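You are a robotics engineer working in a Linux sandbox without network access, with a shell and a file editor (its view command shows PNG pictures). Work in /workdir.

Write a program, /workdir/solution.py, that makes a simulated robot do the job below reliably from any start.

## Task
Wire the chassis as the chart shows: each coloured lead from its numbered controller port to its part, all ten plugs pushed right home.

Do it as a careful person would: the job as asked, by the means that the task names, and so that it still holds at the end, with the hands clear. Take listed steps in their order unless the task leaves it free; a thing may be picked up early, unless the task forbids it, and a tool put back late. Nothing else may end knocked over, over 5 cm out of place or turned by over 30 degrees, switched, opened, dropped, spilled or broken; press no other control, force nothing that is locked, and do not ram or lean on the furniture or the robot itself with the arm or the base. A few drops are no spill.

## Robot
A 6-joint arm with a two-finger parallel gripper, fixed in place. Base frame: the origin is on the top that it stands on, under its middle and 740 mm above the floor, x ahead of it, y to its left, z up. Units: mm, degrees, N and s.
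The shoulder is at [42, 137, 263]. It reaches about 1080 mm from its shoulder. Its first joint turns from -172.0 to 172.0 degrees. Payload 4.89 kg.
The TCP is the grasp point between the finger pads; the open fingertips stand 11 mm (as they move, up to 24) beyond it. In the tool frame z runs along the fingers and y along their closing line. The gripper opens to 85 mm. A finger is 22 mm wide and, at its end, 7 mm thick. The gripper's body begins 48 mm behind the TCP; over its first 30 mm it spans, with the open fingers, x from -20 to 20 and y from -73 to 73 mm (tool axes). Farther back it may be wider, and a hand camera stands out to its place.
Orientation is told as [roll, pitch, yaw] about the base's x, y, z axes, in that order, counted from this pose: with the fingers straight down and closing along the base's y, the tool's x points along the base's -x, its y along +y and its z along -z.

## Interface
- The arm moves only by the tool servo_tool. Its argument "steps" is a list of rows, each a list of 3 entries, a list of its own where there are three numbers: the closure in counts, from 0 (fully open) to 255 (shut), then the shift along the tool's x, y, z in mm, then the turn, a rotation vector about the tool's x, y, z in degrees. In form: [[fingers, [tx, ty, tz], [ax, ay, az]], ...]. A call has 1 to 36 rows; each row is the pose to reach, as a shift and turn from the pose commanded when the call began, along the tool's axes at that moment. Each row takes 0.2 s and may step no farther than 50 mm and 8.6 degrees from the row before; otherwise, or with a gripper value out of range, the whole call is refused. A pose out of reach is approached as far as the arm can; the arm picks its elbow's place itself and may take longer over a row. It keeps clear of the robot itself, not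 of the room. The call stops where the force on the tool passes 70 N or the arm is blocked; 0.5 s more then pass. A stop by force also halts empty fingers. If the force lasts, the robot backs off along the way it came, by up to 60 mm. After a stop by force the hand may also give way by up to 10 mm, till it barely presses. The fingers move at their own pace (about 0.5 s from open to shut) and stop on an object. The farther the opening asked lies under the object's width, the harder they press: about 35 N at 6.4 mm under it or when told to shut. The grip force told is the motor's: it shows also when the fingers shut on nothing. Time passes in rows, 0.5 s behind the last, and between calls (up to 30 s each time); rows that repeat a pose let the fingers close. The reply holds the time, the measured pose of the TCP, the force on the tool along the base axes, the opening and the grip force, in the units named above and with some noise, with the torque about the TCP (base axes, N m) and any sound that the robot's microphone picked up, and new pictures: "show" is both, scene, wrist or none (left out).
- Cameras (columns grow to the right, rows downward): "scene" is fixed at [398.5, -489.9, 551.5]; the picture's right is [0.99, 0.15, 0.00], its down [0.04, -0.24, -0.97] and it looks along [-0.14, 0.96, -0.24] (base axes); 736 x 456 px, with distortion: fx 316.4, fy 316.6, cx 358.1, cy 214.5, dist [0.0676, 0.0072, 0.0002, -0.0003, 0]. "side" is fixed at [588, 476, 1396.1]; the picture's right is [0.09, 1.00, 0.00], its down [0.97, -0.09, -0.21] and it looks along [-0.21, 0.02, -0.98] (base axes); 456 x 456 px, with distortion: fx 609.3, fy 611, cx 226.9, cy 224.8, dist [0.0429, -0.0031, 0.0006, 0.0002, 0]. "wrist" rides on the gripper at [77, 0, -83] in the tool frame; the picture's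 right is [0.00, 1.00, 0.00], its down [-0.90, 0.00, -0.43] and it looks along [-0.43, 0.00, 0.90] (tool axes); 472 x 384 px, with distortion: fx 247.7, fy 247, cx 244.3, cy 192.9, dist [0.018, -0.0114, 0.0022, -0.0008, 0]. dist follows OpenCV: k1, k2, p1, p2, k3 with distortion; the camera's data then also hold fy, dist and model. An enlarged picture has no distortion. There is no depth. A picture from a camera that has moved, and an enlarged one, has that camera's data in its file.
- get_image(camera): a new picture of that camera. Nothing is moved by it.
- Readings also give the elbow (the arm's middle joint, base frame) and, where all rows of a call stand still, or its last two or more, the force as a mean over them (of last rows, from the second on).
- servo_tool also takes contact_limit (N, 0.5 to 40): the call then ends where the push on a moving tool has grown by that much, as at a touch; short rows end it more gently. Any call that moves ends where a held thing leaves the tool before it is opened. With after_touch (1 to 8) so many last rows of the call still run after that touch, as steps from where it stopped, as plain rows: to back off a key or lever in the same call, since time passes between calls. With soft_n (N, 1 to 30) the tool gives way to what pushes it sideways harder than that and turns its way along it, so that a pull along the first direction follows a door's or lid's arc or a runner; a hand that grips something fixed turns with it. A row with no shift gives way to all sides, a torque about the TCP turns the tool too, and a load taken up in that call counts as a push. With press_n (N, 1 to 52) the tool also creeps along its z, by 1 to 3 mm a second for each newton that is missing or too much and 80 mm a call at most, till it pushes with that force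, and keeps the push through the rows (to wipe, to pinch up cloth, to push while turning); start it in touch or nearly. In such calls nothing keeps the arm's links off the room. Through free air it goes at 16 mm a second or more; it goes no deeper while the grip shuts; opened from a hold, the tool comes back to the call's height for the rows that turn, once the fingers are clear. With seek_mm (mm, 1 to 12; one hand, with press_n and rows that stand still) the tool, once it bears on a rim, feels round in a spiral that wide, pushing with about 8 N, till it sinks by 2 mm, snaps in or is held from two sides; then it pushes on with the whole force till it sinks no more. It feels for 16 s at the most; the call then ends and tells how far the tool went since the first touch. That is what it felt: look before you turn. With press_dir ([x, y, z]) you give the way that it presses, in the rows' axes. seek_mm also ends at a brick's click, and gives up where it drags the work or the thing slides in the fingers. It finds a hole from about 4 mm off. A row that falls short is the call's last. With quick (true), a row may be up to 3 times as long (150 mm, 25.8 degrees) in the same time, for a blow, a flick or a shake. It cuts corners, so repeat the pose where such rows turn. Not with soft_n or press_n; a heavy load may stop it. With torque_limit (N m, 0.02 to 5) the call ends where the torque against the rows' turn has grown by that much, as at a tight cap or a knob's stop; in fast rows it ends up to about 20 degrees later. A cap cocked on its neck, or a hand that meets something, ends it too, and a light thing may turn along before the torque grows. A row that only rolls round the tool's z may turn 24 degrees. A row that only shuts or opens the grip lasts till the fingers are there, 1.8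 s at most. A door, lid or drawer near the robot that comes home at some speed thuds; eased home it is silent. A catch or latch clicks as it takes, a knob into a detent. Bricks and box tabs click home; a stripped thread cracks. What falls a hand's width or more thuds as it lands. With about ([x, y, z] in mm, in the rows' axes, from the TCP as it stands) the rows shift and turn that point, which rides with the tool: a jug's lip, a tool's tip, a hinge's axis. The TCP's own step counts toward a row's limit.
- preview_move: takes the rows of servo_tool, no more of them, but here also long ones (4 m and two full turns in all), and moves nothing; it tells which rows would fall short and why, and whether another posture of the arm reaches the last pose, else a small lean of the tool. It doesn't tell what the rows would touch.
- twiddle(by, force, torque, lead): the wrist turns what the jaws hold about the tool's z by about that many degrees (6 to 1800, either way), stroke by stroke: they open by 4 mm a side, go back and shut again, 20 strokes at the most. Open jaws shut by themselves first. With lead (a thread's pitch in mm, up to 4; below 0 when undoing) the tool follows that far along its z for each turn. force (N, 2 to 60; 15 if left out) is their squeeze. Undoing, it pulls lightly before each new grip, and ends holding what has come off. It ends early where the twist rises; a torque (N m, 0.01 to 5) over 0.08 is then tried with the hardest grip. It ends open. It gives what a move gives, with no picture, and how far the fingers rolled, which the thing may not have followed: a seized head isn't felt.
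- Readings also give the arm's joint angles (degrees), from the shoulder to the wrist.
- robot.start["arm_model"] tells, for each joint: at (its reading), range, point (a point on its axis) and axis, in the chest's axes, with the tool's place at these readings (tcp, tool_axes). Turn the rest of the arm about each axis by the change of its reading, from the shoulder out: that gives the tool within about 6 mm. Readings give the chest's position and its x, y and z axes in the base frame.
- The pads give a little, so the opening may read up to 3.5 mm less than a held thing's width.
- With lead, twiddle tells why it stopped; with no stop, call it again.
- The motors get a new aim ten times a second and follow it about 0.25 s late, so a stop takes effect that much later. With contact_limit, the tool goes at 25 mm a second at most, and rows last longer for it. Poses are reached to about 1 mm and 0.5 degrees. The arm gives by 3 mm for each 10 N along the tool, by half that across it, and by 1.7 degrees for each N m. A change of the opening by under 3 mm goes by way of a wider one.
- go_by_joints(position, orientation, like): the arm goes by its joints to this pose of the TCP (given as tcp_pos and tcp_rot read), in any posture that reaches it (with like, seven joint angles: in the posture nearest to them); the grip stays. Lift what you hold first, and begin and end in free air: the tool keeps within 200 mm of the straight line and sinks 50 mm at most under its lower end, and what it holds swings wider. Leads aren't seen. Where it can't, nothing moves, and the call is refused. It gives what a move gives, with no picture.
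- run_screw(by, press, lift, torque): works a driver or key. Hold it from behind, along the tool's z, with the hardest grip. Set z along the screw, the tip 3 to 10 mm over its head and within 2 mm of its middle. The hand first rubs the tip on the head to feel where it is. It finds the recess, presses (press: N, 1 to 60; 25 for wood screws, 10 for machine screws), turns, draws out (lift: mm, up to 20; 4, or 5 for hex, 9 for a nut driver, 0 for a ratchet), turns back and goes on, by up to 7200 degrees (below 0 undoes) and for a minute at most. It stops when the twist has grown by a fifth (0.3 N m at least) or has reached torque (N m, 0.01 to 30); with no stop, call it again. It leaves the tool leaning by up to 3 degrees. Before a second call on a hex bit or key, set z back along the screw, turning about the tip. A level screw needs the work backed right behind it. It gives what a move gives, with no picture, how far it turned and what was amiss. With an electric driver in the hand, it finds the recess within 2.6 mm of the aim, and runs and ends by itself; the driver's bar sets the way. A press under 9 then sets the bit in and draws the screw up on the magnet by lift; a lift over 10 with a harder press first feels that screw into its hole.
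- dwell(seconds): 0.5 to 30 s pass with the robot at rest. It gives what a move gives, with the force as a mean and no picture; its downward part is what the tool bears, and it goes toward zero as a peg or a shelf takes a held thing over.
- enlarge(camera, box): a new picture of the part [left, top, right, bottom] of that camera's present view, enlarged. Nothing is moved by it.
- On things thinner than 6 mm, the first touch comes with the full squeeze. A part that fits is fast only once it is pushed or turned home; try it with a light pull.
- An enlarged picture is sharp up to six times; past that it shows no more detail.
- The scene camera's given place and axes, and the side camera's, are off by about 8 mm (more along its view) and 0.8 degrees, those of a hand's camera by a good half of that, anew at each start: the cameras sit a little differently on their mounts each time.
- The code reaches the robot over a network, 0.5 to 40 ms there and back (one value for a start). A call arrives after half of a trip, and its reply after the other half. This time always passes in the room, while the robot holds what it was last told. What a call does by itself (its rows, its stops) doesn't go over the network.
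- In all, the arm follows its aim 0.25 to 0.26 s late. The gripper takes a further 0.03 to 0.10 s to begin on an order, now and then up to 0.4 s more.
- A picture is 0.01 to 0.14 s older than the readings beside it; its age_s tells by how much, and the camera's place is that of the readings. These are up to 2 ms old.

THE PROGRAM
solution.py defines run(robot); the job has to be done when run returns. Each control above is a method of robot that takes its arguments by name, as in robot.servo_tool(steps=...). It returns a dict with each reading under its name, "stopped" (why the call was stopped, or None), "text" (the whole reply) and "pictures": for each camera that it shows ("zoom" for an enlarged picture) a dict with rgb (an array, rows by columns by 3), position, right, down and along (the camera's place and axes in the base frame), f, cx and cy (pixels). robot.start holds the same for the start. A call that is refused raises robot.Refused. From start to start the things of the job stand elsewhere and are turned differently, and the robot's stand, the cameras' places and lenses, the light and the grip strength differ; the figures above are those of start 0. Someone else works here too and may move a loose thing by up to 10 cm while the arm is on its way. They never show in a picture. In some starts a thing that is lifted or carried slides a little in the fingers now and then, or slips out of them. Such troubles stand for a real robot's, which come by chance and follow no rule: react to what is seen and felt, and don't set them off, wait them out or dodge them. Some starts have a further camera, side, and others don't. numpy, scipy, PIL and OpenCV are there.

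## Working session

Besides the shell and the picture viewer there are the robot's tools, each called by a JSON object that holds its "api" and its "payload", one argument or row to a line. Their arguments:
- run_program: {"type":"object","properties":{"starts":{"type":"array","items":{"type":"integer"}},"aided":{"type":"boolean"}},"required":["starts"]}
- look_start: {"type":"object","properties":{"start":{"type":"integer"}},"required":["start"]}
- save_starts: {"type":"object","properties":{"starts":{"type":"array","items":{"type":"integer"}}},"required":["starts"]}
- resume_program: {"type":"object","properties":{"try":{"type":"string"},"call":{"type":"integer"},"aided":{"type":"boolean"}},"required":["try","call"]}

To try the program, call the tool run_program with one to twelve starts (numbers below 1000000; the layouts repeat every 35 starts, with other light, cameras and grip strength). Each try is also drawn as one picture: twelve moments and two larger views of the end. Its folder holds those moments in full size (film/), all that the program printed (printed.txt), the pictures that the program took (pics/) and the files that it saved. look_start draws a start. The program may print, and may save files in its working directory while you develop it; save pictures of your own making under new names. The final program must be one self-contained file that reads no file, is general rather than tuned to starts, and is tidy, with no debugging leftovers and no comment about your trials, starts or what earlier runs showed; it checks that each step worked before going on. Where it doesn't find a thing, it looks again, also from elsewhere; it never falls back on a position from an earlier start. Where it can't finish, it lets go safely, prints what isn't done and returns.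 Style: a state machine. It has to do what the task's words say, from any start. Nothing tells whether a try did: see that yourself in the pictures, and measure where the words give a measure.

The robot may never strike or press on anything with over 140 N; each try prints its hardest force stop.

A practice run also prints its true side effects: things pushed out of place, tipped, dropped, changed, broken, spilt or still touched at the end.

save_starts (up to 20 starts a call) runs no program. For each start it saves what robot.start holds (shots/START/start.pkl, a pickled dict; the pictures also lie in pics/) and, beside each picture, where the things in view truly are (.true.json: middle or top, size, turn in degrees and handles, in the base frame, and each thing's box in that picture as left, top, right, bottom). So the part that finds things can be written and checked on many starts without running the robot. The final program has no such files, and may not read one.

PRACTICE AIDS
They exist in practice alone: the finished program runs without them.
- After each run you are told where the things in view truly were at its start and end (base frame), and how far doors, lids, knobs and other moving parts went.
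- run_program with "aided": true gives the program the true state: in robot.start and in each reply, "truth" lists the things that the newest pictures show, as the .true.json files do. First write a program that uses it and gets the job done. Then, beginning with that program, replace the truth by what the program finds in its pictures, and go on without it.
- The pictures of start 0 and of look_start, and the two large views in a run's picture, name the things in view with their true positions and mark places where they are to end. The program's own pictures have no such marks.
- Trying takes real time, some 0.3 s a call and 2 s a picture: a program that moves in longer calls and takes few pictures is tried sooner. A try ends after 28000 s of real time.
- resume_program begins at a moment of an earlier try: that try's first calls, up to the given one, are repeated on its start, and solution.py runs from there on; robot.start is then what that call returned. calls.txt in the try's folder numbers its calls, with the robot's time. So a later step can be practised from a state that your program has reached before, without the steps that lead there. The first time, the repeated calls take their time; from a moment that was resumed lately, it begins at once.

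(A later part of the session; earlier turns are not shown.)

View /workdir/view/m.png

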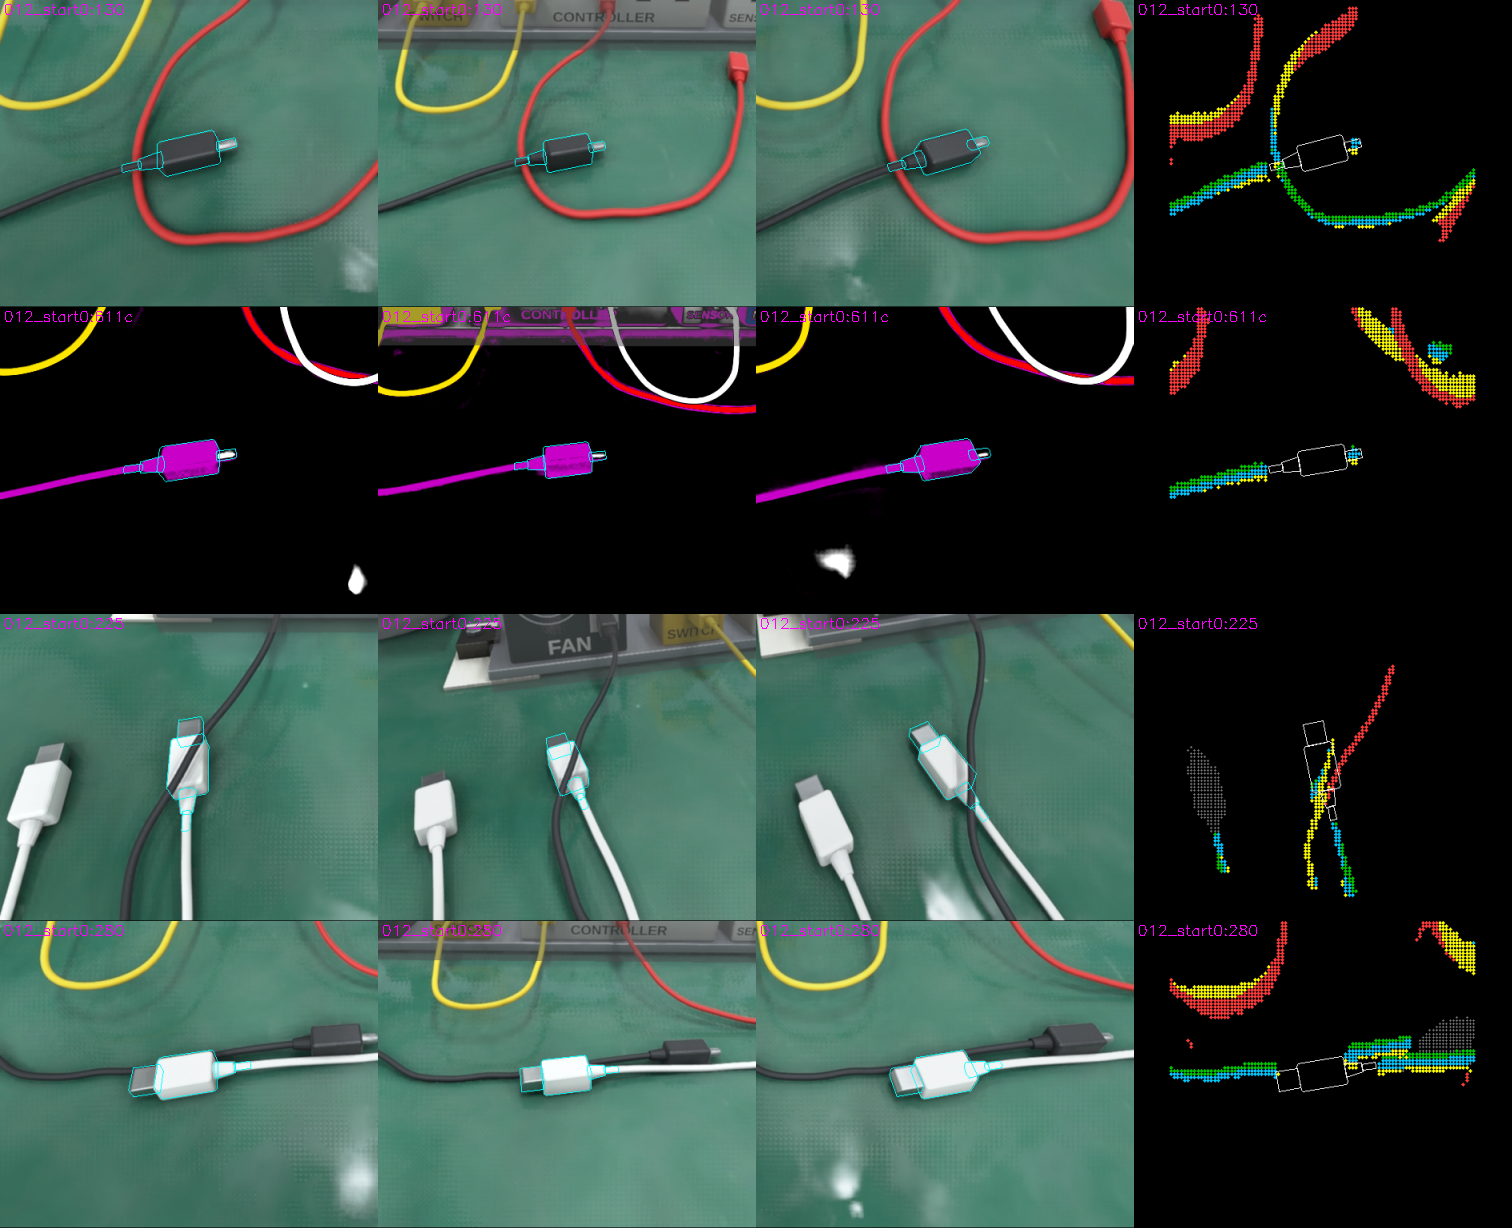

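```bash
cd /workdir && cat src/a_head.py src/b_arm.py src/c_cam.py
```

```text
"""Wire the chassis as its chart shows.

All seeing is done with the wrist camera, which is first calibrated on the row of sockets.
The job is a state machine (class Job); each state checks its own result and names the next.
Units: mm, degrees, N.
"""
import itertools
from collections import Counter
from dataclasses import dataclass, replace
from functools import lru_cache

import cv2
import numpy as np
from scipy import ndimage
from scipy.optimize import least_squares, minimize
from scipy.spatial.transform import Rotation

# ------------------------------------------------------------------ the parts

# Each socket's place along the chassis' front, counted from port 3, and its kind.
SOCKETS = {
    "FAN": (-242.0, "round"), "SWITCH": (-160.0, "flat"),
    1: (-72.0, "flat"), 2: (-36.0, "round"), 3: (0.0, "round"), 4: (36.0, "flat"), 5: (72.0, "flat"),
    "SENSOR": (143.0, "flat"), "DISPLAY": (213.0, "flat"), "POWER": (293.0, "round"),
}
SOCKET_HEIGHT = 48.0
HOLE_AREA = {"round": 33.0, "flat": 117.0}

# The chassis' bulk as ranges (before its front, along it, above the bench): the parts and the tray.
CHASSIS_BULK = (((-120, 1), (-295, 338), (0, 114)), ((-120, 12), (-335, 375), (0, 20)))

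# Each lead's kind of plug and its cable's length.
LEADS = {"yellow": ("flat", 230.0), "white": ("flat", 230.0), "blue": ("flat", 260.0),
         "black": ("round", 330.0), "red": ("round", 370.0)}
PLUG_LENGTH, PLUG_HEIGHT, RELIEF_LENGTH, CABLE_RADIUS = 28.0, 14.0, 10.0, 1.9
PLUG_WIDTH = {"round": 14.0, "flat": 17.0}
TIP_LENGTH = {"round": 10.0, "flat": 13.0}

UP = np.array([0.0, 0.0, 1.0])


def heading(angle):
    """The level unit vector at this angle from the base's x."""
    return np.array([np.cos(np.radians(angle)), np.sin(np.radians(angle)), 0.0])


def wrap(angle):
    return (angle + 180.0) % 360.0 - 180.0


def ramp(value, zero, one):
    return np.clip((value - zero) / (one - zero), 0, 1)


def corners(ranges):
    return np.array(list(itertools.product(*ranges)), float)


def turn(yaw, roll, pitch):
    return Rotation.from_euler("ZXY", [yaw, roll, pitch], degrees=True).as_matrix()


def angles_of(matrix):
    """Yaw, roll and pitch as `turn` takes them."""
    return Rotation.from_matrix(matrix).as_euler("ZXY", degrees=True)


# ------------------------------------------------------------------ the arm

FINGERS_DOWN = np.diag([1.0, -1.0, -1.0])
ARM_ROOT = np.array([60.0, 0.0, 263.0])
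SHOULDER_SIDE, UPPER_ARM, FOREARM = 138.0, 425.0, 392.0
WRIST_BACK, WRIST_SIDE, WRIST_LINK = 242.0, 134.0, 100.0
ROLL_JOINT_LIMIT = 170.0
ELBOW_LIMIT = -72.0  # a wall stands close behind the robot
OPEN, SHUT = 85.0, 0.0
FINGER_REACH, FINGER_HALF_WIDTH, PAD_THICKNESS, FINGER_THICKNESS = 24.0, 11.0, 7.0, 14.0


def finger_boxes(opening):
    """The pads, their backings and the knuckles, as ranges along the tool's axes."""
    end = FINGER_REACH - 13 * (opening / OPEN) ** 2
    half, gap = FINGER_HALF_WIDTH, opening / 2
    one = [((-half, half), (gap, gap + PAD_THICKNESS), (end - 38, end)),
           ((-half, half), (gap, gap + FINGER_THICKNESS), (end - 38, end - 8)),
           ((-19, 19), (gap, gap + 26), (-48, end - 38))]
    return one + [(x, (-y[1], -y[0]), z) for x, y, z in one]


@dataclass(frozen=True)
class Pose:
    """A pose of the TCP. The camera stands out toward `yaw`, which counts on through whole turns;
    `tilt` leans the hand toward the camera's side and `roll` across that."""
    pos: np.ndarray
    yaw: float
    tilt: float = 0.0
    roll: float = 0.0

    @property
    def axes(self):
        return turn(self.yaw, self.roll, self.tilt) @ FINGERS_DOWN

    def place(self, points):
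        """Where points given in the tool's frame lie."""
        return self.pos + points @ self.axes.T

    def shifted(self, by):
        return replace(self, pos=self.pos + by)

    def at_height(self, z):
        return replace(self, pos=np.array([self.pos[0], self.pos[1], z]))

    def toward(self, other, share):
        return Pose(self.pos + share * (other.pos - self.pos), self.yaw + share * (other.yaw - self.yaw),
                    self.tilt + share * (other.tilt - self.tilt), self.roll + share * (other.roll - self.roll))

    def posture(self):
        """The elbow's x and the last joint's angle in this pose; None where it is out of reach."""
        x, _, z = self.axes.T
        wrist = self.pos - WRIST_BACK * z - ARM_ROOT
        radius = np.hypot(wrist[0], wrist[1])
        if radius < 1.3 * WRIST_SIDE:
            return None
        base = np.degrees(np.arctan2(wrist[1], wrist[0]) - np.arcsin(WRIST_SIDE / radius))
        ahead, across = heading(base), heading(base + 90)
        link = np.cross(across, z)
        link /= np.linalg.norm(link)
        out, up = (wrist + WRIST_LINK * link) @ ahead, (wrist + WRIST_LINK * link)[2]
        span = np.hypot(out, up)
        if not 130 < span < UPPER_ARM + FOREARM - 15:
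            return None
        lean = np.arctan2(out, up) - np.arccos((UPPER_ARM ** 2 + span ** 2 - FOREARM ** 2) / (2 * UPPER_ARM * span))
        elbow = ARM_ROOT + SHOULDER_SIDE * across + UPPER_ARM * np.sin(lean) * ahead
        upright = base - 180 - self.yaw
        return elbow[0], upright + wrap(np.degrees(np.arctan2(np.cross(link, x) @ z, link @ x)) - upright)

    def reachable(self):
        posture = self.posture()
        return posture is not None and posture[0] > ELBOW_LIMIT and abs(posture[1]) < ROLL_JOINT_LIMIT


def rows_along(way, step=45.0, swing=8.0):
    """The poses that follow the first of `way`, at most `step` mm and `swing` degrees apart."""
    poses = []
    for a, b in zip(way, way[1:]):
        angle = np.linalg.norm([b.yaw - a.yaw, b.tilt - a.tilt, b.roll - a.roll])
        if abs(a.roll) > 3 or abs(b.roll) > 3:
            angle *= 1.3
        count = max(1, int(np.ceil(max(np.linalg.norm(b.pos - a.pos) / step, angle / swing))))
        poses += [a.toward(b, k / count) for k in range(1, count + 1)]
    return poses


def passable(way):
    return all(pose.reachable() for pose in rows_along(way, 45.0, 30.0))


class Arm:
    """Moves through poses given in the base frame, and keeps the last readings."""

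    def __init__(self, robot):
        self.robot = robot
        self.opening = OPEN
        self.read(robot.start)

    def read(self, reply):
        self.reply = reply
        rot = Rotation.from_euler("xyz", reply["tcp_rot"], degrees=True).as_matrix()
        yaw, roll, tilt = angles_of(rot @ np.diag([-1.0, 1.0, -1.0]) @ FINGERS_DOWN)
        joints = reply["joint angles"]
        upright = joints[0] - 180 - joints[-1]
        self.pose = Pose(np.array(reply["tcp_pos"], float), upright + wrap(yaw - upright), tilt, roll)
        return reply

    @property
    def width(self):
        return self.reply["grip_width"]

    @property
    def force(self):
        return np.array(self.reply.get("mean force", self.reply["force"]), float)

    def send(self, poses, **options):
        """One call through these poses. Returns why it stopped early, or None."""
        start, axes = self.pose.pos, self.pose.axes
        closure = int(round(np.clip(255 * (1 - self.opening / OPEN), 0, 255)))
        rows = [[closure, (axes.T @ (p.pos - start)).tolist(),
                 Rotation.from_matrix(axes.T @ p.axes).as_rotvec(degrees=True).tolist()] for p in poses]
        return self.read(self.robot.servo_tool(steps=rows, show="none", **options))["stopped"]

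    def move(self, *way, step=45.0, swing=8.0, rest=0, **options):
        """Go through the poses of `way` in rows of at most `step` mm and `swing` degrees, then
        stand for `rest` rows. Returns why it stopped early, or None."""
        poses = rows_along((self.pose,) + way, step, swing)
        poses += poses[-1:] * rest
        while poses:
            count = 1
            while count < min(36, len(poses)) and abs(poses[count].yaw - self.pose.yaw) < 160:
                count += 1
            stopped = self.send(poses[:count], **options)
            poses = poses[count:]
            if stopped:
                return stopped
            if poses and np.linalg.norm(poses[0].pos - self.pose.pos) > 49:
                return self.move(*poses, step=49.0, swing=8.5, **options)
        return None

    def settle(self, pose, within=0.5, tries=3):
        """Correct what is left of a move, till the TCP is this near the pose."""
        for _ in range(tries):
            if np.linalg.norm(pose.pos - self.pose.pos) <= within or self.move(pose, step=10.0):
                break

    def grip(self, opening):
        self.opening = opening
        self.send([self.pose] * 3)


# ------------------------------------------------------------------ the camera

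class Camera:
    """The wrist camera. `error` is how it sits off its given mount: a shift and a turn."""

    def __init__(self, robot, arm):
        self.robot, self.arm = robot, arm
        picture = robot.start["pictures"]["wrist"]
        given = Rotation.from_matrix(np.array([picture["right"], picture["down"], picture["along"]]).T)
        self.given_axes = arm.pose.axes.T @ given.as_matrix()
        self.given_place = arm.pose.axes.T @ (picture["position"] - arm.pose.pos)
        self.lens = {key: value for key, value in picture.items() if key != "rgb"}
        self.height, self.width = picture["rgb"].shape[:2]
        self.set_error(np.zeros(6))

    def set_error(self, error):
        self.error = error
        self.place = self.given_place + self.given_axes @ error[:3]
        self.axes = self.given_axes @ Rotation.from_rotvec(error[3:], degrees=True).as_matrix()

    def look(self):
        return View(self, self.arm.pose, self.robot.get_image(camera="wrist")["pictures"]["wrist"])

    def look_at(self, point, zoom):
        """An enlarged picture round a point."""
        size = np.array([self.width, self.height])
        half = size / zoom / 2
        middle = np.clip(View(self, self.arm.pose, self.lens).project(point), half, size - half)
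        box = [int(round(side)) for side in (*(middle - half), *(middle + half))]
        return View(self, self.arm.pose, self.robot.enlarge(camera="wrist", box=box)["pictures"]["zoom"])

    def pose_to_see(self, point, place, yaw, below=18.0):
        """The pose that puts the camera at a place, with a point so many degrees below the
        picture's middle, where the fingers don't hide it."""
        sight, back = self.axes[:, 2], place - point
        tilt = np.degrees(np.arctan2(back @ heading(yaw), back[2]) - np.arctan2(-sight[0], sight[2])) + below
        pose = Pose(np.zeros(3), yaw, tilt)
        return pose.shifted(place - pose.place(self.place))


class View:
    """A picture and the pose of the hand that it was taken from."""

    def __init__(self, camera, pose, picture):
        self.camera, self.pose, self.tool = camera, pose, pose.axes
        self.rgb = picture.get("rgb")
        self.focal = np.array([picture["f"], picture.get("fy", picture["f"])])
        self.middle = np.array([picture["cx"], picture["cy"]]) - 0.5
        self.dist = np.array(picture.get("dist", np.zeros(5)), float)

    @property
    def place(self):
        return self.pose.pos + self.tool @ self.camera.place

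    @property
    def axes(self):
        return self.tool @ self.camera.axes

    def depth(self, points):
        return (points - self.place) @ self.axes[:, 2]

    def sees(self, points):
        """Which points lie within the lens' field, or a little beyond it."""
        local = (points - self.place) @ self.axes
        return np.abs(local[..., :2]).max(axis=-1) < 1.5 * local[..., 2]

    def project(self, points):
        local = (points - self.place) @ self.axes
        flat = np.clip(local[..., :2] / np.maximum(local[..., 2:], 1.0), -1.6, 1.6)
        x, y = flat[..., 0], flat[..., 1]
        k1, k2, p1, p2, k3 = self.dist
        r2 = x * x + y * y
        gain = 1 + r2 * (k1 + r2 * (k2 + r2 * k3))
        bent = np.stack([x * gain + 2 * p1 * x * y + p2 * (r2 + 2 * x * x),
                         y * gain + 2 * p2 * x * y + p1 * (r2 + 2 * y * y)], axis=-1)
        return bent * self.focal + self.middle

    def rays(self, pixels):
        flat = (np.asarray(pixels, float).reshape(-1, 1, 2) - self.middle) / self.focal
        flat = cv2.undistortPoints(flat, np.eye(3), self.dist).reshape(-1, 2)
        return np.c_[flat, np.ones(len(flat))] @ self.axes.T

    def on_plane(self, pixels, point, normal=UP):
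        rays = self.rays(pixels)
        return self.place + rays * ((point - self.place) @ normal / (rays @ normal))[:, None]
```

```bash
cd /workdir && cat src/d_chassis.py src/e_plugs.py
```

```text
# ------------------------------------------------------------------ the chassis

@dataclass(frozen=True)
class Chassis:
    """`origin` is the mouth of port 3; the sockets face toward `yaw`."""
    origin: np.ndarray
    yaw: float

    @property
    def out(self):
        return heading(self.yaw)

    @property
    def along(self):
        return heading(self.yaw + 90)

    @property
    def bench(self):
        return self.origin[2] - SOCKET_HEIGHT

    def point(self, out, along, up):
        return self.origin + out * self.out + along * self.along + (up - SOCKET_HEIGHT) * UP

    def local(self, points):
        """How far the points lie before the front, along it, and above the bench."""
        return (points - self.origin) @ np.array([self.out, self.along, UP]).T + SOCKET_HEIGHT * UP

    def socket(self, name):
        return self.origin + SOCKETS[name][0] * self.along

    def bulk(self):
        return [np.array([self.point(*corner) for corner in corners(box)]) for box in CHASSIS_BULK]


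def find_holes(view):
    """Solid dark spots on a light ground, as (pixel, area in pixels)."""
    light = view.rgb.max(axis=2).astype(np.float32)
    size = 2 * int(view.focal[0] / 20) + 1
    ground = cv2.GaussianBlur(cv2.morphologyEx(light, cv2.MORPH_CLOSE, np.ones((size, size))), (0, 0), 1.0)
    shade = light / np.maximum(ground, 1.0)
    count, labels, boxes, _ = cv2.connectedComponentsWithStats(((shade < 0.6) & (ground > 70)).astype(np.uint8))
    holes = []
    for label in range(1, count):
        left, top, wide, high, area = boxes[label]
        inside = min(left, top) > 2 and left + wide < light.shape[1] - 2 and top + high < light.shape[0] - 2
        if not inside or area < 10 or max(wide, high) > 3 * min(wide, high):
            continue
        window = np.s_[top - 2:top + high + 2, left - 2:left + wide + 2]
        spot = (labels[window] == label).astype(np.uint8)
        hull = cv2.fillConvexPoly(spot.copy(), cv2.convexHull(cv2.findNonZero(spot)), 1)
        if area < 0.88 * hull.sum():
            continue
        weight = np.clip((0.8 - shade[window]) / 0.35, 0, 1) * cv2.dilate(hull, np.ones((3, 3)))
        row, column = ndimage.center_of_mass(weight)
        holes.append((np.array([left - 2 + column, top - 2 + row]), float(weight.sum())))
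    return holes


def match_holes(view, holes, chassis, within):
    """The holes that have the place and the size of a socket of this chassis, as {socket: pixel}."""
    if not holes:
        return {}
    pixels = np.array([pixel for pixel, _ in holes])
    points = view.on_plane(pixels, chassis.origin, chassis.out)
    slant = np.abs(view.rays(pixels) @ chassis.out)
    areas = np.array([area for _, area in holes]) * (view.depth(points) / view.focal[0]) ** 2 / slant
    found = {}
    for name, (_, kind) in SOCKETS.items():
        off = np.linalg.norm(points - chassis.socket(name), axis=1)
        off[np.abs(np.log(areas / HOLE_AREA[kind])) > 0.5] = np.inf
        if off.min() < within:
            found[name] = pixels[off.argmin()]
    return found


def guess_chassis(view):
    """The chassis whose row of sockets best explains the holes in this view, or None."""
    holes = [hole for hole in find_holes(view) if view.rays(hole[0])[0, 2] < -0.15]
    if len(holes) < 5:
        return None
    points = view.on_plane([pixel for pixel, _ in holes], SOCKET_HEIGHT * UP)
    best, most = None, 4
        span = np.linalg.norm(b - a)
        yaw = wrap(np.degrees(np.arctan2(b[1] - a[1], b[0] - a[0])) - 90)
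        if span < 100 or (view.place - a) @ heading(yaw) < 50:
            continue
        for (first, _), (second, _) in itertools.combinations(SOCKETS.values(), 2):
            if abs(span / (second - first) - 1) < 0.07:
                chassis = Chassis((a + b) / 2 - (first + second) / 2 * heading(yaw + 90), yaw)
                found = match_holes(view, holes, chassis, 7.0)
                if len(found) > most and {2, 3} <= set(found):
                    best, most = chassis, len(found)
    return best


def fit_chassis(camera, chassis, sightings):
    """Fit the chassis and the camera's mount to [(view, {socket: pixel})].
    Returns the chassis and the usual misfit in pixels."""
    def misfit(values):
        camera.set_error(values[4:].copy())
        trial = Chassis(values[:3], values[3])
        errors = [view.project(np.array([trial.socket(name) for name in found])) - np.array(list(found.values()))
                  for view, found in sightings if found]
        doubt = np.r_[(values[2] - SOCKET_HEIGHT) / 1.5, values[4:7] / [3.0, 3.0, 7.0], values[7:] / 0.5]
        return np.r_[0.2 * doubt, np.concatenate(errors).ravel()]

    start = np.r_[chassis.origin, chassis.yaw, camera.error]
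    values = least_squares(misfit, start, loss="soft_l1", f_scale=0.4).x
    return Chassis(values[:3], values[3]), float(np.median(np.abs(misfit(values)[7:])))


# ------------------------------------------------------------------ seeing plugs

def ring(x, radius):
    return [(x, radius * np.cos(angle), radius * np.sin(angle)) for angle in np.arange(8) * np.pi / 4]


@lru_cache(maxsize=None)
def plug_shape(kind):
    """The corners of a plug's convex pieces: tip, body, strain relief and the cable's beginning."""
    half = np.array([PLUG_LENGTH, PLUG_WIDTH[kind], PLUG_HEIGHT]) / 2
    body = np.vstack([corners(zip(-half + bevel, half - bevel)) for bevel in 1.1 * (1 - np.eye(3))])
    front, end, back = -half[0], -half[0] - TIP_LENGTH[kind], half[0] + RELIEF_LENGTH
    if kind == "flat":
        tip = corners([(end, front), (-6, 6), (-3.5, 3.5)])
    else:
        tip = np.array(ring(front, 2.75) + ring(end + 0.5, 2.5))
    return (tip, body, np.array(ring(half[0], 4.25) + ring(back, 2.8)),
            np.array(ring(back, CABLE_RADIUS) + ring(back + 8, CABLE_RADIUS)))


@dataclass(frozen=True)
class Plug:
    """`centre` is the middle of its body. Its cable leaves toward `yaw`; `pitch` raises its tip."""
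    colour: str
    centre: np.ndarray
    yaw: float
    pitch: float = 0.0
    roll: float = 0.0

    @property
    def kind(self):
        return LEADS[self.colour][0]

    @property
    def axes(self):
        return Rotation.from_euler("ZYX", [self.yaw, self.pitch, self.roll], degrees=True).as_matrix()

    @property
    def on_side(self):
        return self.kind == "flat" and abs(wrap(2 * self.roll)) > 90

    def pieces(self):
        axes = self.axes
        return [self.centre + piece @ axes.T for piece in plug_shape(self.kind)]

    def changed(self, by):
        """Shifted along its own heading, across it and up, then turned in yaw, pitch and roll."""
        shift = by[0] * heading(self.yaw) + by[1] * heading(self.yaw + 90) + by[2] * UP
        return Plug(self.colour, self.centre + shift, self.yaw + by[3], self.pitch + by[4], self.roll + by[5])


def seated(chassis, socket, colour):
    """A plug that is right home in this socket."""
    return Plug(colour, chassis.socket(socket) + PLUG_LENGTH / 2 * chassis.out, chassis.yaw)


def colour_shares(rgb):
    """For each lead's colour and for bare metal: how far each pixel has it, from 0 to 1."""
    red, green, blue = np.moveaxis(cv2.GaussianBlur(rgb.astype(np.float32), (0, 0), 0.6), 2, 0)

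    def excess(a, b):
        return (a - b) / (a + b + 12)

    bench = (excess(green, red) > 0.12) & (green > blue)
    level = np.percentile(green[bench], 60) if bench.mean() > 0.03 else 110.0
    shares = {"red": ramp(excess(red, green), 0.16, 0.30),
              "yellow": (ramp(excess(np.minimum(red, green), blue), 0.18, 0.36)
                         * ramp(excess(red, green), -0.09, -0.03)),
              "blue": ramp(excess(blue, green), 0.05, 0.14) * ramp(excess(blue, red), 0.15, 0.25)}
    shares["red"] *= 1 - shares["yellow"]
    plain = np.clip(1 - 2 * sum(shares.values()), 0, 1)
    grey = plain * ramp(excess(green, red), 0.17, 0.09)
    shares["black"] = np.maximum(grey * ramp(green / level, 0.95, 0.75), plain * ramp(green / level, 0.4, 0.25))
    shares["white"] = plain * ramp(np.minimum(red, blue) / level, 1.0, 1.35)
    shares["metal"] = np.maximum(grey * ramp(green / level, 0.7, 0.9), shares["white"])
    return shares


def paint(image, pixels, value):
    """Fill the convex outline of these pixels."""
    outline = cv2.convexHull(np.round(pixels * 16).astype(np.int32))
    cv2.fillConvexPoly(image, outline, value, cv2.LINE_8, 4)


class Sight:
    """A view sorted into the leads' colours. The fingers and what is `hidden` (convex
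    bodies, given by their corners) count neither for nor against a plug."""

    def __init__(self, view, opening, hidden):
        self.view = view
        self.shares = colour_shares(view.rgb)
        covered = np.zeros(view.rgb.shape[:2], np.uint8)
        for body in [view.pose.place(corners(box)) for box in finger_boxes(opening)] + list(hidden):
            points = (body + np.linspace(0, 1, 21)[:, None, None, None] * (body[:, None] - body)).reshape(-1, 3)
            points = points[view.sees(points)]
            if len(points):
                paint(covered, view.project(points), 1)
        self.known = cv2.dilate(covered, np.ones((5, 5))) == 0
        self.others = np.clip(sum(self.shares[colour] for colour in LEADS), 0, 1)

    def scale(self, point):
        """Pixels to the millimetre at a point."""
        return self.view.focal[0] / self.view.depth(point)

    def outline(self, plug, margin=0):
        """The picture's window round a plug, and in it 1 for its tip and 2 for its coloured pieces."""
        pieces = plug.pieces()
        pixels = self.view.project(np.vstack(pieces))
        low = np.maximum(np.floor(pixels.min(axis=0)).astype(int) - margin, 0)
        high = np.minimum(np.ceil(pixels.max(axis=0)).astype(int) + margin + 1, self.known.shape[::-1])
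        if np.any(high <= low):
            return np.s_[:1, :1], np.zeros((1, 1), np.uint8)
        marks = np.zeros((high - low)[::-1], np.uint8)
        for index, part in enumerate(np.split(pixels - low, np.cumsum([len(piece) for piece in pieces[:-1]]))):
            paint(marks, part, min(index + 1, 2))
        return np.s_[low[1]:high[1], low[0]:high[0]], marks

    def support(self, plug):
        """The area in square millimetres that speaks for this plug, less what speaks against it."""
        window, marks = self.outline(plug)
        known = self.known[window]
        body, tip = known & (marks == 2), known & (marks == 1)
        own, others = self.shares[plug.colour][window][body], self.others[window][body]
        total = np.sum(1.4 * own + 0.6 * others - 1) + 0.5 * np.sum(2 * self.shares["metal"][window][tip] - 1)
        return total / self.scale(plug.centre) ** 2

    def likeness(self, plug):
        """Near 1 where the plug's outline is filled with its colour and its surroundings are not."""
        margin = int(np.ceil(5 * self.scale(plug.centre)))
        window, marks = self.outline(plug, margin)
        known, own = self.known[window], self.shares[plug.colour][window]
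        apart = cv2.distanceTransform((marks == 0).astype(np.uint8), cv2.DIST_L2, 3)
        inside, around = known & (marks == 2), known & (apart > 0.3 * margin) & (apart <= margin)
        if inside.sum() < 250 * self.scale(plug.centre) ** 2 or not around.any():
            return None
        return own[inside].mean() - own[around].mean()

    def thick_spots(self, colour, height):
        """Where something of this colour is as thick as a plug, as points at this height."""
        solid = ((self.shares[colour] > 0.5) & self.known).astype(np.uint8)
        depth = cv2.GaussianBlur(cv2.distanceTransform(solid, cv2.DIST_L2, 5), (0, 0), self.view.focal[0] / 150)
        rows, columns = np.nonzero((depth > 1.5) & (depth >= ndimage.maximum_filter(depth, 5)))
        spots = []
        for index in np.argsort(-depth[rows, columns])[:80]:
            pixel = (columns[index], rows[index])
            if self.view.rays(pixel)[0, 2] > -0.3:
                continue
            point = self.view.on_plane(pixel, height * UP)[0]
            thickness = 2 * depth[pixel[::-1]] / self.scale(point)
            if 7 < thickness < 30 and all(np.linalg.norm(point - other) > 14 for other in spots):
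                spots.append(point)
        return spots


def fit_plug(sights, plug, steps, doubt=lambda plug: 0.0):
    """Improve a plug's pose in the directions that have a step. Returns its score and the plug."""
    steps = np.array(steps, float)
    free = np.eye(6)[steps > 0] * steps

    def cost(values):
        trial = plug.changed(values @ free)
        return doubt(trial) - np.mean([sight.support(trial) for sight in sights])

    simplex = np.vstack([np.zeros(len(free)), np.eye(len(free))])
    best = minimize(cost, simplex[0], method="Nelder-Mead",
                    options={"initial_simplex": simplex, "xatol": 0.08, "fatol": 1.5, "maxfev": 60 * len(free)})
    return -best.fun, plug.changed(best.x @ free)


def lying_plug(sights, colour, spot):
    """The level plug that best fits a thick spot, with its score."""
    trials = sorted((Plug(colour, spot, yaw) for yaw in range(-180, 180, 15)),
                    key=lambda plug: -sum(sight.support(plug) for sight in sights))
    starts = (trials[0], replace(trials[0], yaw=wrap(trials[0].yaw + 180)))
    return max((fit_plug(sights, plug, (4, 2, 0, 8, 0, 0)) for plug in starts), key=lambda fit: fit[0])


def find_plugs(sight, chassis, colour):
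    """The loose plugs of a colour that one sight shows, as (likeness, plug)."""
    found = []
    for spot in sight.thick_spots(colour, chassis.bench + PLUG_HEIGHT / 2):
        out, along, _ = chassis.local(spot)
        if 12 < out < 310 and -520 < along < 540:
            plug = lying_plug([sight], colour, spot)[1]
            likeness = sight.likeness(plug)
            if likeness is not None and likeness > 0.45:
                glare = colour == "white" and np.linalg.norm((plug.centre - sight.view.place)[:2]) < 130
                found.append((likeness - 0.35 * glare, plug))
    return found


def distinct(found):
    """The best of the (likeness, plug) at each place, the best first."""
    kept = []
    for likeness, plug in sorted(found, key=lambda each: -each[0]):
        if all(np.linalg.norm(plug.centre - other.centre) > 18 for _, other in kept):
            kept.append((likeness, plug))
    return kept


def measure_plug(sights, chassis, rough):
    """The whole pose of the plug that lies near a rough one, from several sights; None if it isn't there."""
    def doubt(plug):
        clearance = plug.pieces()[1][:, 2].min() - chassis.bench
        return 40 * max(-clearance - 0.3, 0) + 1.5 * abs(clearance) + 0.3 * abs(plug.pitch) + 0.03 * abs(wrap(4 * plug.roll))

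    starts = []
    for height in chassis.bench + np.array([7.0, 12.0, 20.0, 32.0]):
        for sight in sights:
            starts += [spot for spot in sight.thick_spots(rough.colour, height)
                       if np.linalg.norm((spot - rough.centre)[:2]) < 22 + height - chassis.bench]
    if not starts:
        return None

    def filled(spot):
        return max(sum(sight.support(Plug(rough.colour, spot, yaw)) for sight in sights) for yaw in range(0, 180, 45))

    plug = lying_plug(sights, rough.colour, max(starts, key=filled))[1]
    fits = [fit_plug(sights, replace(plug, centre=plug.centre + lift * UP, roll=roll), (2, 1, 2, 3, 6, 12), doubt)
            for roll, lift in ((0, 0), (-35, 2), (35, 2), (90, 1.5))]
    plug = max(fits, key=lambda fit: fit[0])[1]
    plug = fit_plug(sights, plug, (1, 0.6, 1, 2, 3, 8), doubt)[1]
    likeness = [value for value in (sight.likeness(plug) for sight in sights) if value is not None]
    return plug if len(likeness) >= 2 and np.mean(likeness) > 0.55 and min(likeness) > 0.3 else None
```

```bash
cd /workdir && cat src/f_grasp.py src/g_chart.py src/z_dev.py build.sh
```

```text
# ------------------------------------------------------------------ taking hold of a plug

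CARRY_HEIGHT, CARRY_OUT = 76.0, 125.0
HAND_BOXES = [((-20, 20), (-66, 66), (-80, -48)), ((-40, 40), (-45, 45), (-150, -80)),
              ((55, 99), (-22, 22), (-110, -72))]


@dataclass(frozen=True)
class Hold:
    """How a plug sits in the hand: `lean` is the hand's lean toward the cable when the plug is
    level, `centre` the plug's in the tool frame. `flipped` has the camera on the tip's side."""
    flipped: bool
    lean: float
    centre: np.ndarray

    @staticmethod
    def planned(flipped, lean, back, rise):
        """The hold with the fingertips' middle so far behind and above the plug's centre."""
        hold = Hold(flipped, lean, np.zeros(3))
        axes = hold.pose(np.zeros(3), 0.0).axes
        return replace(hold, centre=FINGER_REACH * UP - axes.T @ [back, 0.0, rise])

    def pose(self, centre, yaw, pitch=0.0, roll=0.0):
        """The hand's pose that puts the plug so."""
        side = -1 if self.flipped else 1
        pose = Pose(np.zeros(3), yaw - 180 * self.flipped, side * (self.lean + pitch), side * roll)
        return pose.shifted(centre - pose.place(self.centre))

    def yaw(self, pose):
        return pose.yaw + 180 * self.flipped


@dataclass(frozen=True)
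class Clutter:
    """Points on the middle lines of the cables round a plug, which of them belong to other
    leads, and points in other plugs."""
    strands: np.ndarray
    foreign: np.ndarray
    lumps: np.ndarray


def find_clutter(sights, chassis, plug):
    """Carve the space round a plug: a point is taken where all sights show the same colour."""
    side, heights = np.arange(-90.0, 91.0, 2.0), np.arange(2.0, 60.0, 1.5)
    grid = np.stack(np.meshgrid(plug.centre[0] + side, plug.centre[1] + side, chassis.bench + heights,
                                indexing="ij"), axis=-1)
    low = heights < PLUG_HEIGHT + 3
    thin, thick, unseen = {colour: [] for colour in LEADS}, {colour: [] for colour in (*LEADS, "metal")}, []
    for sight in sights:
        def disc(width):
            return cv2.getStructuringElement(cv2.MORPH_ELLIPSE, (int(width * sight.scale(plug.centre)) | 1,) * 2)

        pixels = np.round(sight.view.project(grid)).astype(int)
        rows, columns = (np.clip(pixels[..., 1 - axis], 0, sight.known.shape[axis] - 1) for axis in (0, 1))
        known = sight.known[rows, columns] & (rows == pixels[..., 1]) & (columns == pixels[..., 0])
        own = np.zeros(sight.known.shape, np.uint8)
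        window, marks = sight.outline(plug)
        own[window] = marks > 0
        own = cv2.dilate(own, disc(4)) > 0
        blocked = own.copy()
        for colour in thick:
            share = sight.shares[colour] * ~(own & (colour in (plug.colour, "metal")))
            solid = cv2.morphologyEx((share > 0.5).astype(np.uint8), cv2.MORPH_OPEN, disc(4 if colour == "metal" else 8))
            thick[colour].append(known & (solid[rows, columns] > 0))
            if colour in thin:
                blocked |= solid > 0
                share = cv2.GaussianBlur(share * (1 - cv2.dilate(solid, disc(3))), (0, 0), sight.scale(plug.centre))
                thin[colour].append(known * share[rows, columns])
        unseen.append(~known | (blocked[rows, columns] & low))

    strands, foreign = [], []
    for colour, shares in thin.items():
        shown = np.array(shares) > 0.4
        strength = np.sum(shares, axis=0) * (np.all(shown | unseen, axis=0) & (shown.sum(axis=0) >= 2))
        middle = (strength > 0) & (strength >= ndimage.maximum_filter(strength, (1, 1, 9)))
        strands.append(grid[middle])
        foreign += [colour != plug.colour] * middle.sum()
    lumps = np.any([np.all(solid, axis=0) for solid in thick.values()], axis=0) & low
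    return Clutter(np.vstack(strands), np.array(foreign, bool), grid[lumps][::3])


def hand_is_clear(pose, opening, chassis, filled):
    """Whether the hand keeps off the bench, the chassis and the plugs that are in its sockets."""
    points = np.vstack([corners([np.linspace(*span, 4) for span in box]) for box in finger_boxes(opening) + HAND_BOXES])
    points = chassis.local(pose.place(points))
    boxes = list(CHASSIS_BULK) + [((0, PLUG_LENGTH + RELIEF_LENGTH), SOCKETS[name][0] + np.array([-9, 9]),
                                   SOCKET_HEIGHT + np.array([-7, 7])) for name in filled]
    return points[:, 2].min() > 0.5 and not any(
        np.all((points > np.array(box)[:, 0] - 1.5) & (points < np.array(box)[:, 1] + 1.5), axis=1).any()
        for box in boxes)


def carry_way(hold, start, chassis, socket, kind):
    """From a grasp up, along the chassis over the other leads, and down before a socket."""
    centre = start.place(hold.centre)
    out, along, up = chassis.local(centre)
    goal, near = SOCKETS[socket][0], PLUG_LENGTH / 2 + TIP_LENGTH[kind]
    way = [start.shifted(max(CARRY_HEIGHT - up, 0) * UP)]
    if abs(goal - along) > 150:
        share = 70 / abs(goal - along)
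        way.append(hold.pose(chassis.point(CARRY_OUT, goal + share * (along - goal), CARRY_HEIGHT), chassis.yaw))
    return way + [hold.pose(chassis.point(near + gap, goal, height), chassis.yaw)
                  for gap, height in ((24, CARRY_HEIGHT), (14, SOCKET_HEIGHT + 2), (5, SOCKET_HEIGHT))]


@dataclass(frozen=True)
class Grasp:
    """The fingers come down at `entry` and slide along the plug to `pose`.
    `free` tells that the plug can then be lifted and carried without catching a cable."""
    hold: Hold
    pose: Pose
    entry: Pose
    opening: float
    free: bool
    manner: tuple


def covering(plug, clutter, chassis, margin=0.0):
    """The raised strand points over a plug or just behind it, in the plug's level frame."""
    points = (clutter.strands - plug.centre) @ turn(plug.yaw, 0, 0)
    x, y, z = points.T
    half = PLUG_LENGTH / 2
    over = (z > 4) & (np.abs(y) < PLUG_WIDTH[plug.kind] / 2 + 3 + margin) & (x > -half - TIP_LENGTH[plug.kind] - 3 - margin)
    return points[over & (x < half + margin + np.where(clutter.foreign, 30, 0))]


def plan_grasp(plug, yaws, clutter, chassis, filled, socket, failed):
    """The grasp that disturbs least, or None. `yaws` are the plug's yaw as it may be counted on its
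    way to the socket, the best first; `failed` counts the manners that have gone wrong."""
    level = turn(plug.yaw, 0, 0)
    width = np.ptp((plug.pieces()[1] @ level)[:, 1])
    strands, lumps = (clutter.strands - plug.centre) @ level, (clutter.lumps - plug.centre) @ level
    raised, over = strands[:, 2] > 4, covering(plug, clutter, chassis)
    floor = max(chassis.bench - plug.centre[2], -PLUG_HEIGHT / 2 - 1.5)

    def met(points, lean, back, rise, gap, margin):
        """Which points the fingers meet as they come down and close."""
        x, y, z = (points - [back, 0, rise]).T
        sine, cosine = np.sin(np.radians(lean)), np.cos(np.radians(lean))
        up, across = x * sine + z * cosine, x * cosine - z * sine
        outer = gap / 2 + np.where(up > 8 - margin, FINGER_THICKNESS, PAD_THICKNESS)
        return (up > -margin) & (np.abs(across) < FINGER_HALF_WIDTH + margin + 1) & (np.abs(y) < outer + margin)

    choices = []
    for lean, back, low, slack, entry in itertools.product(
            (15, 8, 25, 35, -8, -25), (1, 5), (1.8, 4.8), (7, 4), (0, -12, 12, -24, 24, -36, 36, 50)):
        tilt = lean + plug.pitch
        rise = floor + low + FINGER_HALF_WIDTH * abs(np.sin(np.radians(tilt)))
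        places = np.linspace(back + entry, back, 1 + abs(entry) // 12)
        cables = [met(strands, tilt, place, rise, width + slack, CABLE_RADIUS) for place in places]
        plugs = [met(lumps, tilt, place, rise, width + slack, 0.0) for place in places]
        aside = np.abs(strands[:, 1]) > np.where(strands[:, 0] > PLUG_LENGTH / 2, 5, 0)
        ahead = over[:, 0] - (over[:, 2] - rise) * np.tan(np.radians(tilt)) < back + entry + FINGER_HALF_WIDTH
        free = not ((cables[0] & raised).any() or ahead.any() or len(over) or lean < 0)
        manner = (lean, low, entry)
        cost = (0.12 * np.sum(cables[0] & (aside | raised)) + 0.02 * np.sum(np.any(cables, axis=0) & aside)
                + 0.4 * plugs[0].sum() + 0.03 * np.any(plugs, axis=0).sum() + 2.5 * (not free) + 3 * failed[manner]
                + 0.025 * abs(entry) + 0.03 * abs(lean - 15) + 0.1 * back + 0.15 * low - 0.15 * slack)
        for (rank, yaw), flipped in itertools.product(enumerate(yaws), (False, True)):
            choices.append((cost + 3 * rank + 0.3 * flipped, flipped, yaw, back, rise, width + slack, free, manner))

    for _, flipped, yaw, back, rise, opening, free, manner in sorted(choices):
        lean, _, entry = manner
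        pose = Hold.planned(flipped, lean + plug.pitch, back, rise).pose(plug.centre, yaw)
        hold = Hold(flipped, lean, pose.axes.T @ (plug.centre - pose.pos))
        first = pose.shifted(entry * heading(yaw))
        if (all(each.reachable() and hand_is_clear(each, opening, chassis, filled) for each in (pose, first))
                and first.at_height(CLEAR_HEIGHT).reachable()
                and (not free or passable([pose] + carry_way(hold, pose, chassis, socket, plug.kind)))):
            return Grasp(hold, pose, first, opening, free, manner)
    return None


def free_place(plug, clutter, chassis, anchor):
    """Where nearby the plug would lie in the open. `anchor` is the socket that holds its other end."""
    def cost(centre):
        out = chassis.local(centre)[0]
        total = 0.02 * np.linalg.norm(centre - plug.centre) + 0.1 * max(85 - out, 0) + 0.3 * max(out - 215, 0)
        if anchor is not None:
            reach = max(np.linalg.norm(plug.centre - anchor), LEADS[plug.colour][1] - 10)
            total += 0.5 * max(np.linalg.norm(centre - anchor) - reach, 0)
        moved = replace(plug, centre=centre)
        total += sum(min(len(covering(moved, clutter, chassis, margin)), 6) * 0.5 for margin in (2, 10, 18))
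        for points, reach, weight in ((clutter.lumps, 30, 0.02), (clutter.strands, 18, 0.02)):
            total += min(weight * np.sum(np.linalg.norm((points - centre)[:, :2], axis=1) < reach), 2)
        return total

    return min((plug.centre + radius * heading(angle) for radius in (35, 55, 75) for angle in range(0, 360, 20)),
               key=cost)


# ------------------------------------------------------------------ the order of work

def overhang(socket, partner, length):
    """Points (out, along) under the half of a wired lead that hangs from this socket."""
    ends = np.array([[PLUG_LENGTH + RELIEF_LENGTH, SOCKETS[name][0]] for name in (socket, partner)])
    t = np.linspace(0, 1, 41)[:, None]
    loops = [ends[0] + (3 - 2 * t) * t * t * (ends[1] - ends[0]) + 3 * t * (1 - t) * [bulge, 0]
             for bulge in range(40, 300, 10)]
    loop = min(loops, key=lambda loop: abs(np.linalg.norm(np.diff(loop, axis=0), axis=1).sum() - length))
    return np.vstack([ends[0] - [20, 0], loop[:21]])


def next_socket(wiring, partners, loose, filled, chassis, tries):
    """Of the sockets in `loose` ({socket: its plug}), the one to fill first, so that over the whole
    order as few plugs as can be come to lie under wired leads."""
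    hanging = {name: overhang(name, partners[name], LEADS[colour][1]) for name, colour in wiring.items()}
    places = {name: chassis.local(plug.centre)[:2] for name, plug in loose.items()}

    @lru_cache(maxsize=None)
    def shade(name, dragged, over):
        place = places[name]
        away, reach = place[1] - SOCKETS[partners[name]][0], 0.9 * LEADS[wiring[name]][1]
        if dragged and abs(away) > reach:
            place = np.array([160.0, place[1] - away + np.sign(away) * reach])
        points = hanging[over]
        return np.max((1 + 3 * ramp(points[:, 0], 80, 45)) * ramp(np.linalg.norm(points - place, axis=1), 42, 18))

    def cost(name, done):
        partner = partners[name]
        wired = done | filled
        total = sum(shade(name, partner in done, over) for over in wired if over != partner)
        total += 0.15 * sum(partners[each] not in wired | {name} for each in wired)
        if partner in loose and partner not in done:
            side = np.sign(SOCKETS[partner][0] - SOCKETS[name][0])
            total += 2.5 * ramp(side * (places[partner][1] - SOCKETS[name][0]), 0, -80)
        return total

    @lru_cache(maxsize=None)
    def rest(done):
        return min((cost(name, done) + rest(done | {name}) for name in loose if name not in done), default=0.0)

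    return min(loose, key=lambda name: cost(name, frozenset()) + rest(frozenset({name})) + 1.5 * max(tries[name] - 2, 0))


# ------------------------------------------------------------------ the chart

def read_chart(*args):
    return [(1, "yellow", "SWITCH"), (2, "black", "FAN"), (3, "red", "POWER"), (4, "white", "SENSOR"), (5, "blue", "DISPLAY")]




# ---- development only: record every call, trace the states
import pickle as _pickle, time as _time, traceback as _tb
np.set_printoptions(precision=1, suppress=True, linewidth=170)
class _Recorder:
    def __init__(self, robot):
        self._r = robot; self.start = robot.start; self.Refused = robot.Refused; self.log = [('start', {}, self.slim(robot.start))]
        self.t0 = _time.time(); self.trace=[]
    def slim(self, r):
        r=dict(r)
        if 'pictures' in r:
            r['pictures']={k:dict(p,rgb=cv2.imencode('.png',p['rgb'])[1]) for k,p in r['pictures'].items()}
        return r
    def __getattr__(self, name):
        def call(**kw):
            r = getattr(self._r, name)(**kw)
            self.log.append((name, kw, self.slim(r))); return r
        return call
    def save(self):
        _pickle.dump(self.log, open('log.pkl', 'wb')); open('trace.txt','w').write('\n'.join(self.trace)+'\n')
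_print=print
def _traced(name):
    f=getattr(Job,name)
    def g(self,*a,**k):
        rb=self.arm.robot; k0=len(rb.log); t0=_time.process_time()
        nxt=f(self,*a,**k)
        line=f"{k0:4d} t={self.arm.reply['time']:.0f} {name}->{nxt.__name__ if nxt else None} cpu={_time.process_time()-t0:.0f}"
        p=self.plug
        if name in('survey','inspect') and p is not None:
            line+=f" {self.socket} {p.colour} {p.centre} y{p.yaw:.0f} p{p.pitch:.0f} r{p.roll:.0f}"
            T=[t for e in rb.log[-1:] for t in e[2].get('truth',[]) if t['name']==p.colour+' plug']
            if T and name=='inspect':
                t=min(T,key=lambda t:np.linalg.norm(t['centre']-p.centre)); line+=f" true {t['centre']} {wrap(t['yaw']-90):.0f} {t['tilt']}"
        if name=='inspect' and nxt.__name__=='take':
            G=self.grasp; line+=f" | flip={int(G.hold.flipped)} {G.manner} open={G.opening:.0f} free={int(G.free)}"
        if name=='take': line+=f" w={self.arm.width}"
        if name in('take','carry','insert','uncover','tip_over','put_down','reseat'):
            for i,(n,kw,r) in enumerate(rb.log[k0:]):
                if r.get('stopped') or 'heard' in r.get('text',''):
                    heard=[l[7:] for l in r['text'].split('\n') if l.startswith('heard')]
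                    st=(r.get('stopped') or '').replace('stopped in row ','').replace('the force on the tool changed by as much as was asked','F').split(';')[0][:50]
                    line+=f" [{k0+i} {st} {' '.join(heard)} {np.array(r['tcp_pos'])}]"
        for n,kw,r in rb.log[k0:]:
            if 'leant' in r.get('text',''): line+=' LEANT'
        rb.trace.append(line); return nxt
    g.__name__=name; setattr(Job,name,g)
for _n in ('locate','read','survey','inspect','take','uncover','tip_over','carry','insert','put_down','check','reseat','finish'):
    if hasattr(Job,_n): _traced(_n)
_run=run
def run(robot):
    global print
    rb=_Recorder(robot)
    def print(*a): rb.trace.append('     !! '+' '.join(map(str,a)))
    try: _run(rb)
    except Exception: rb.trace.append(_tb.format_exc()); _print(_tb.format_exc()[-400:])
    finally:
        rb.save(); _print(sum('!!' in l for l in rb.trace)-1,'setbacks;',[l for l in rb.trace if '!!' in l][-1:],round(_time.time()-rb.t0),'s')
#!/bin/bash
cd /workdir
cat src/[a-h]_*.py > solution.py
[ "$1" = final ] || cat src/z_dev.py $2 >> solution.py
python -m py_compile solution.py && wc -l solution.py
```

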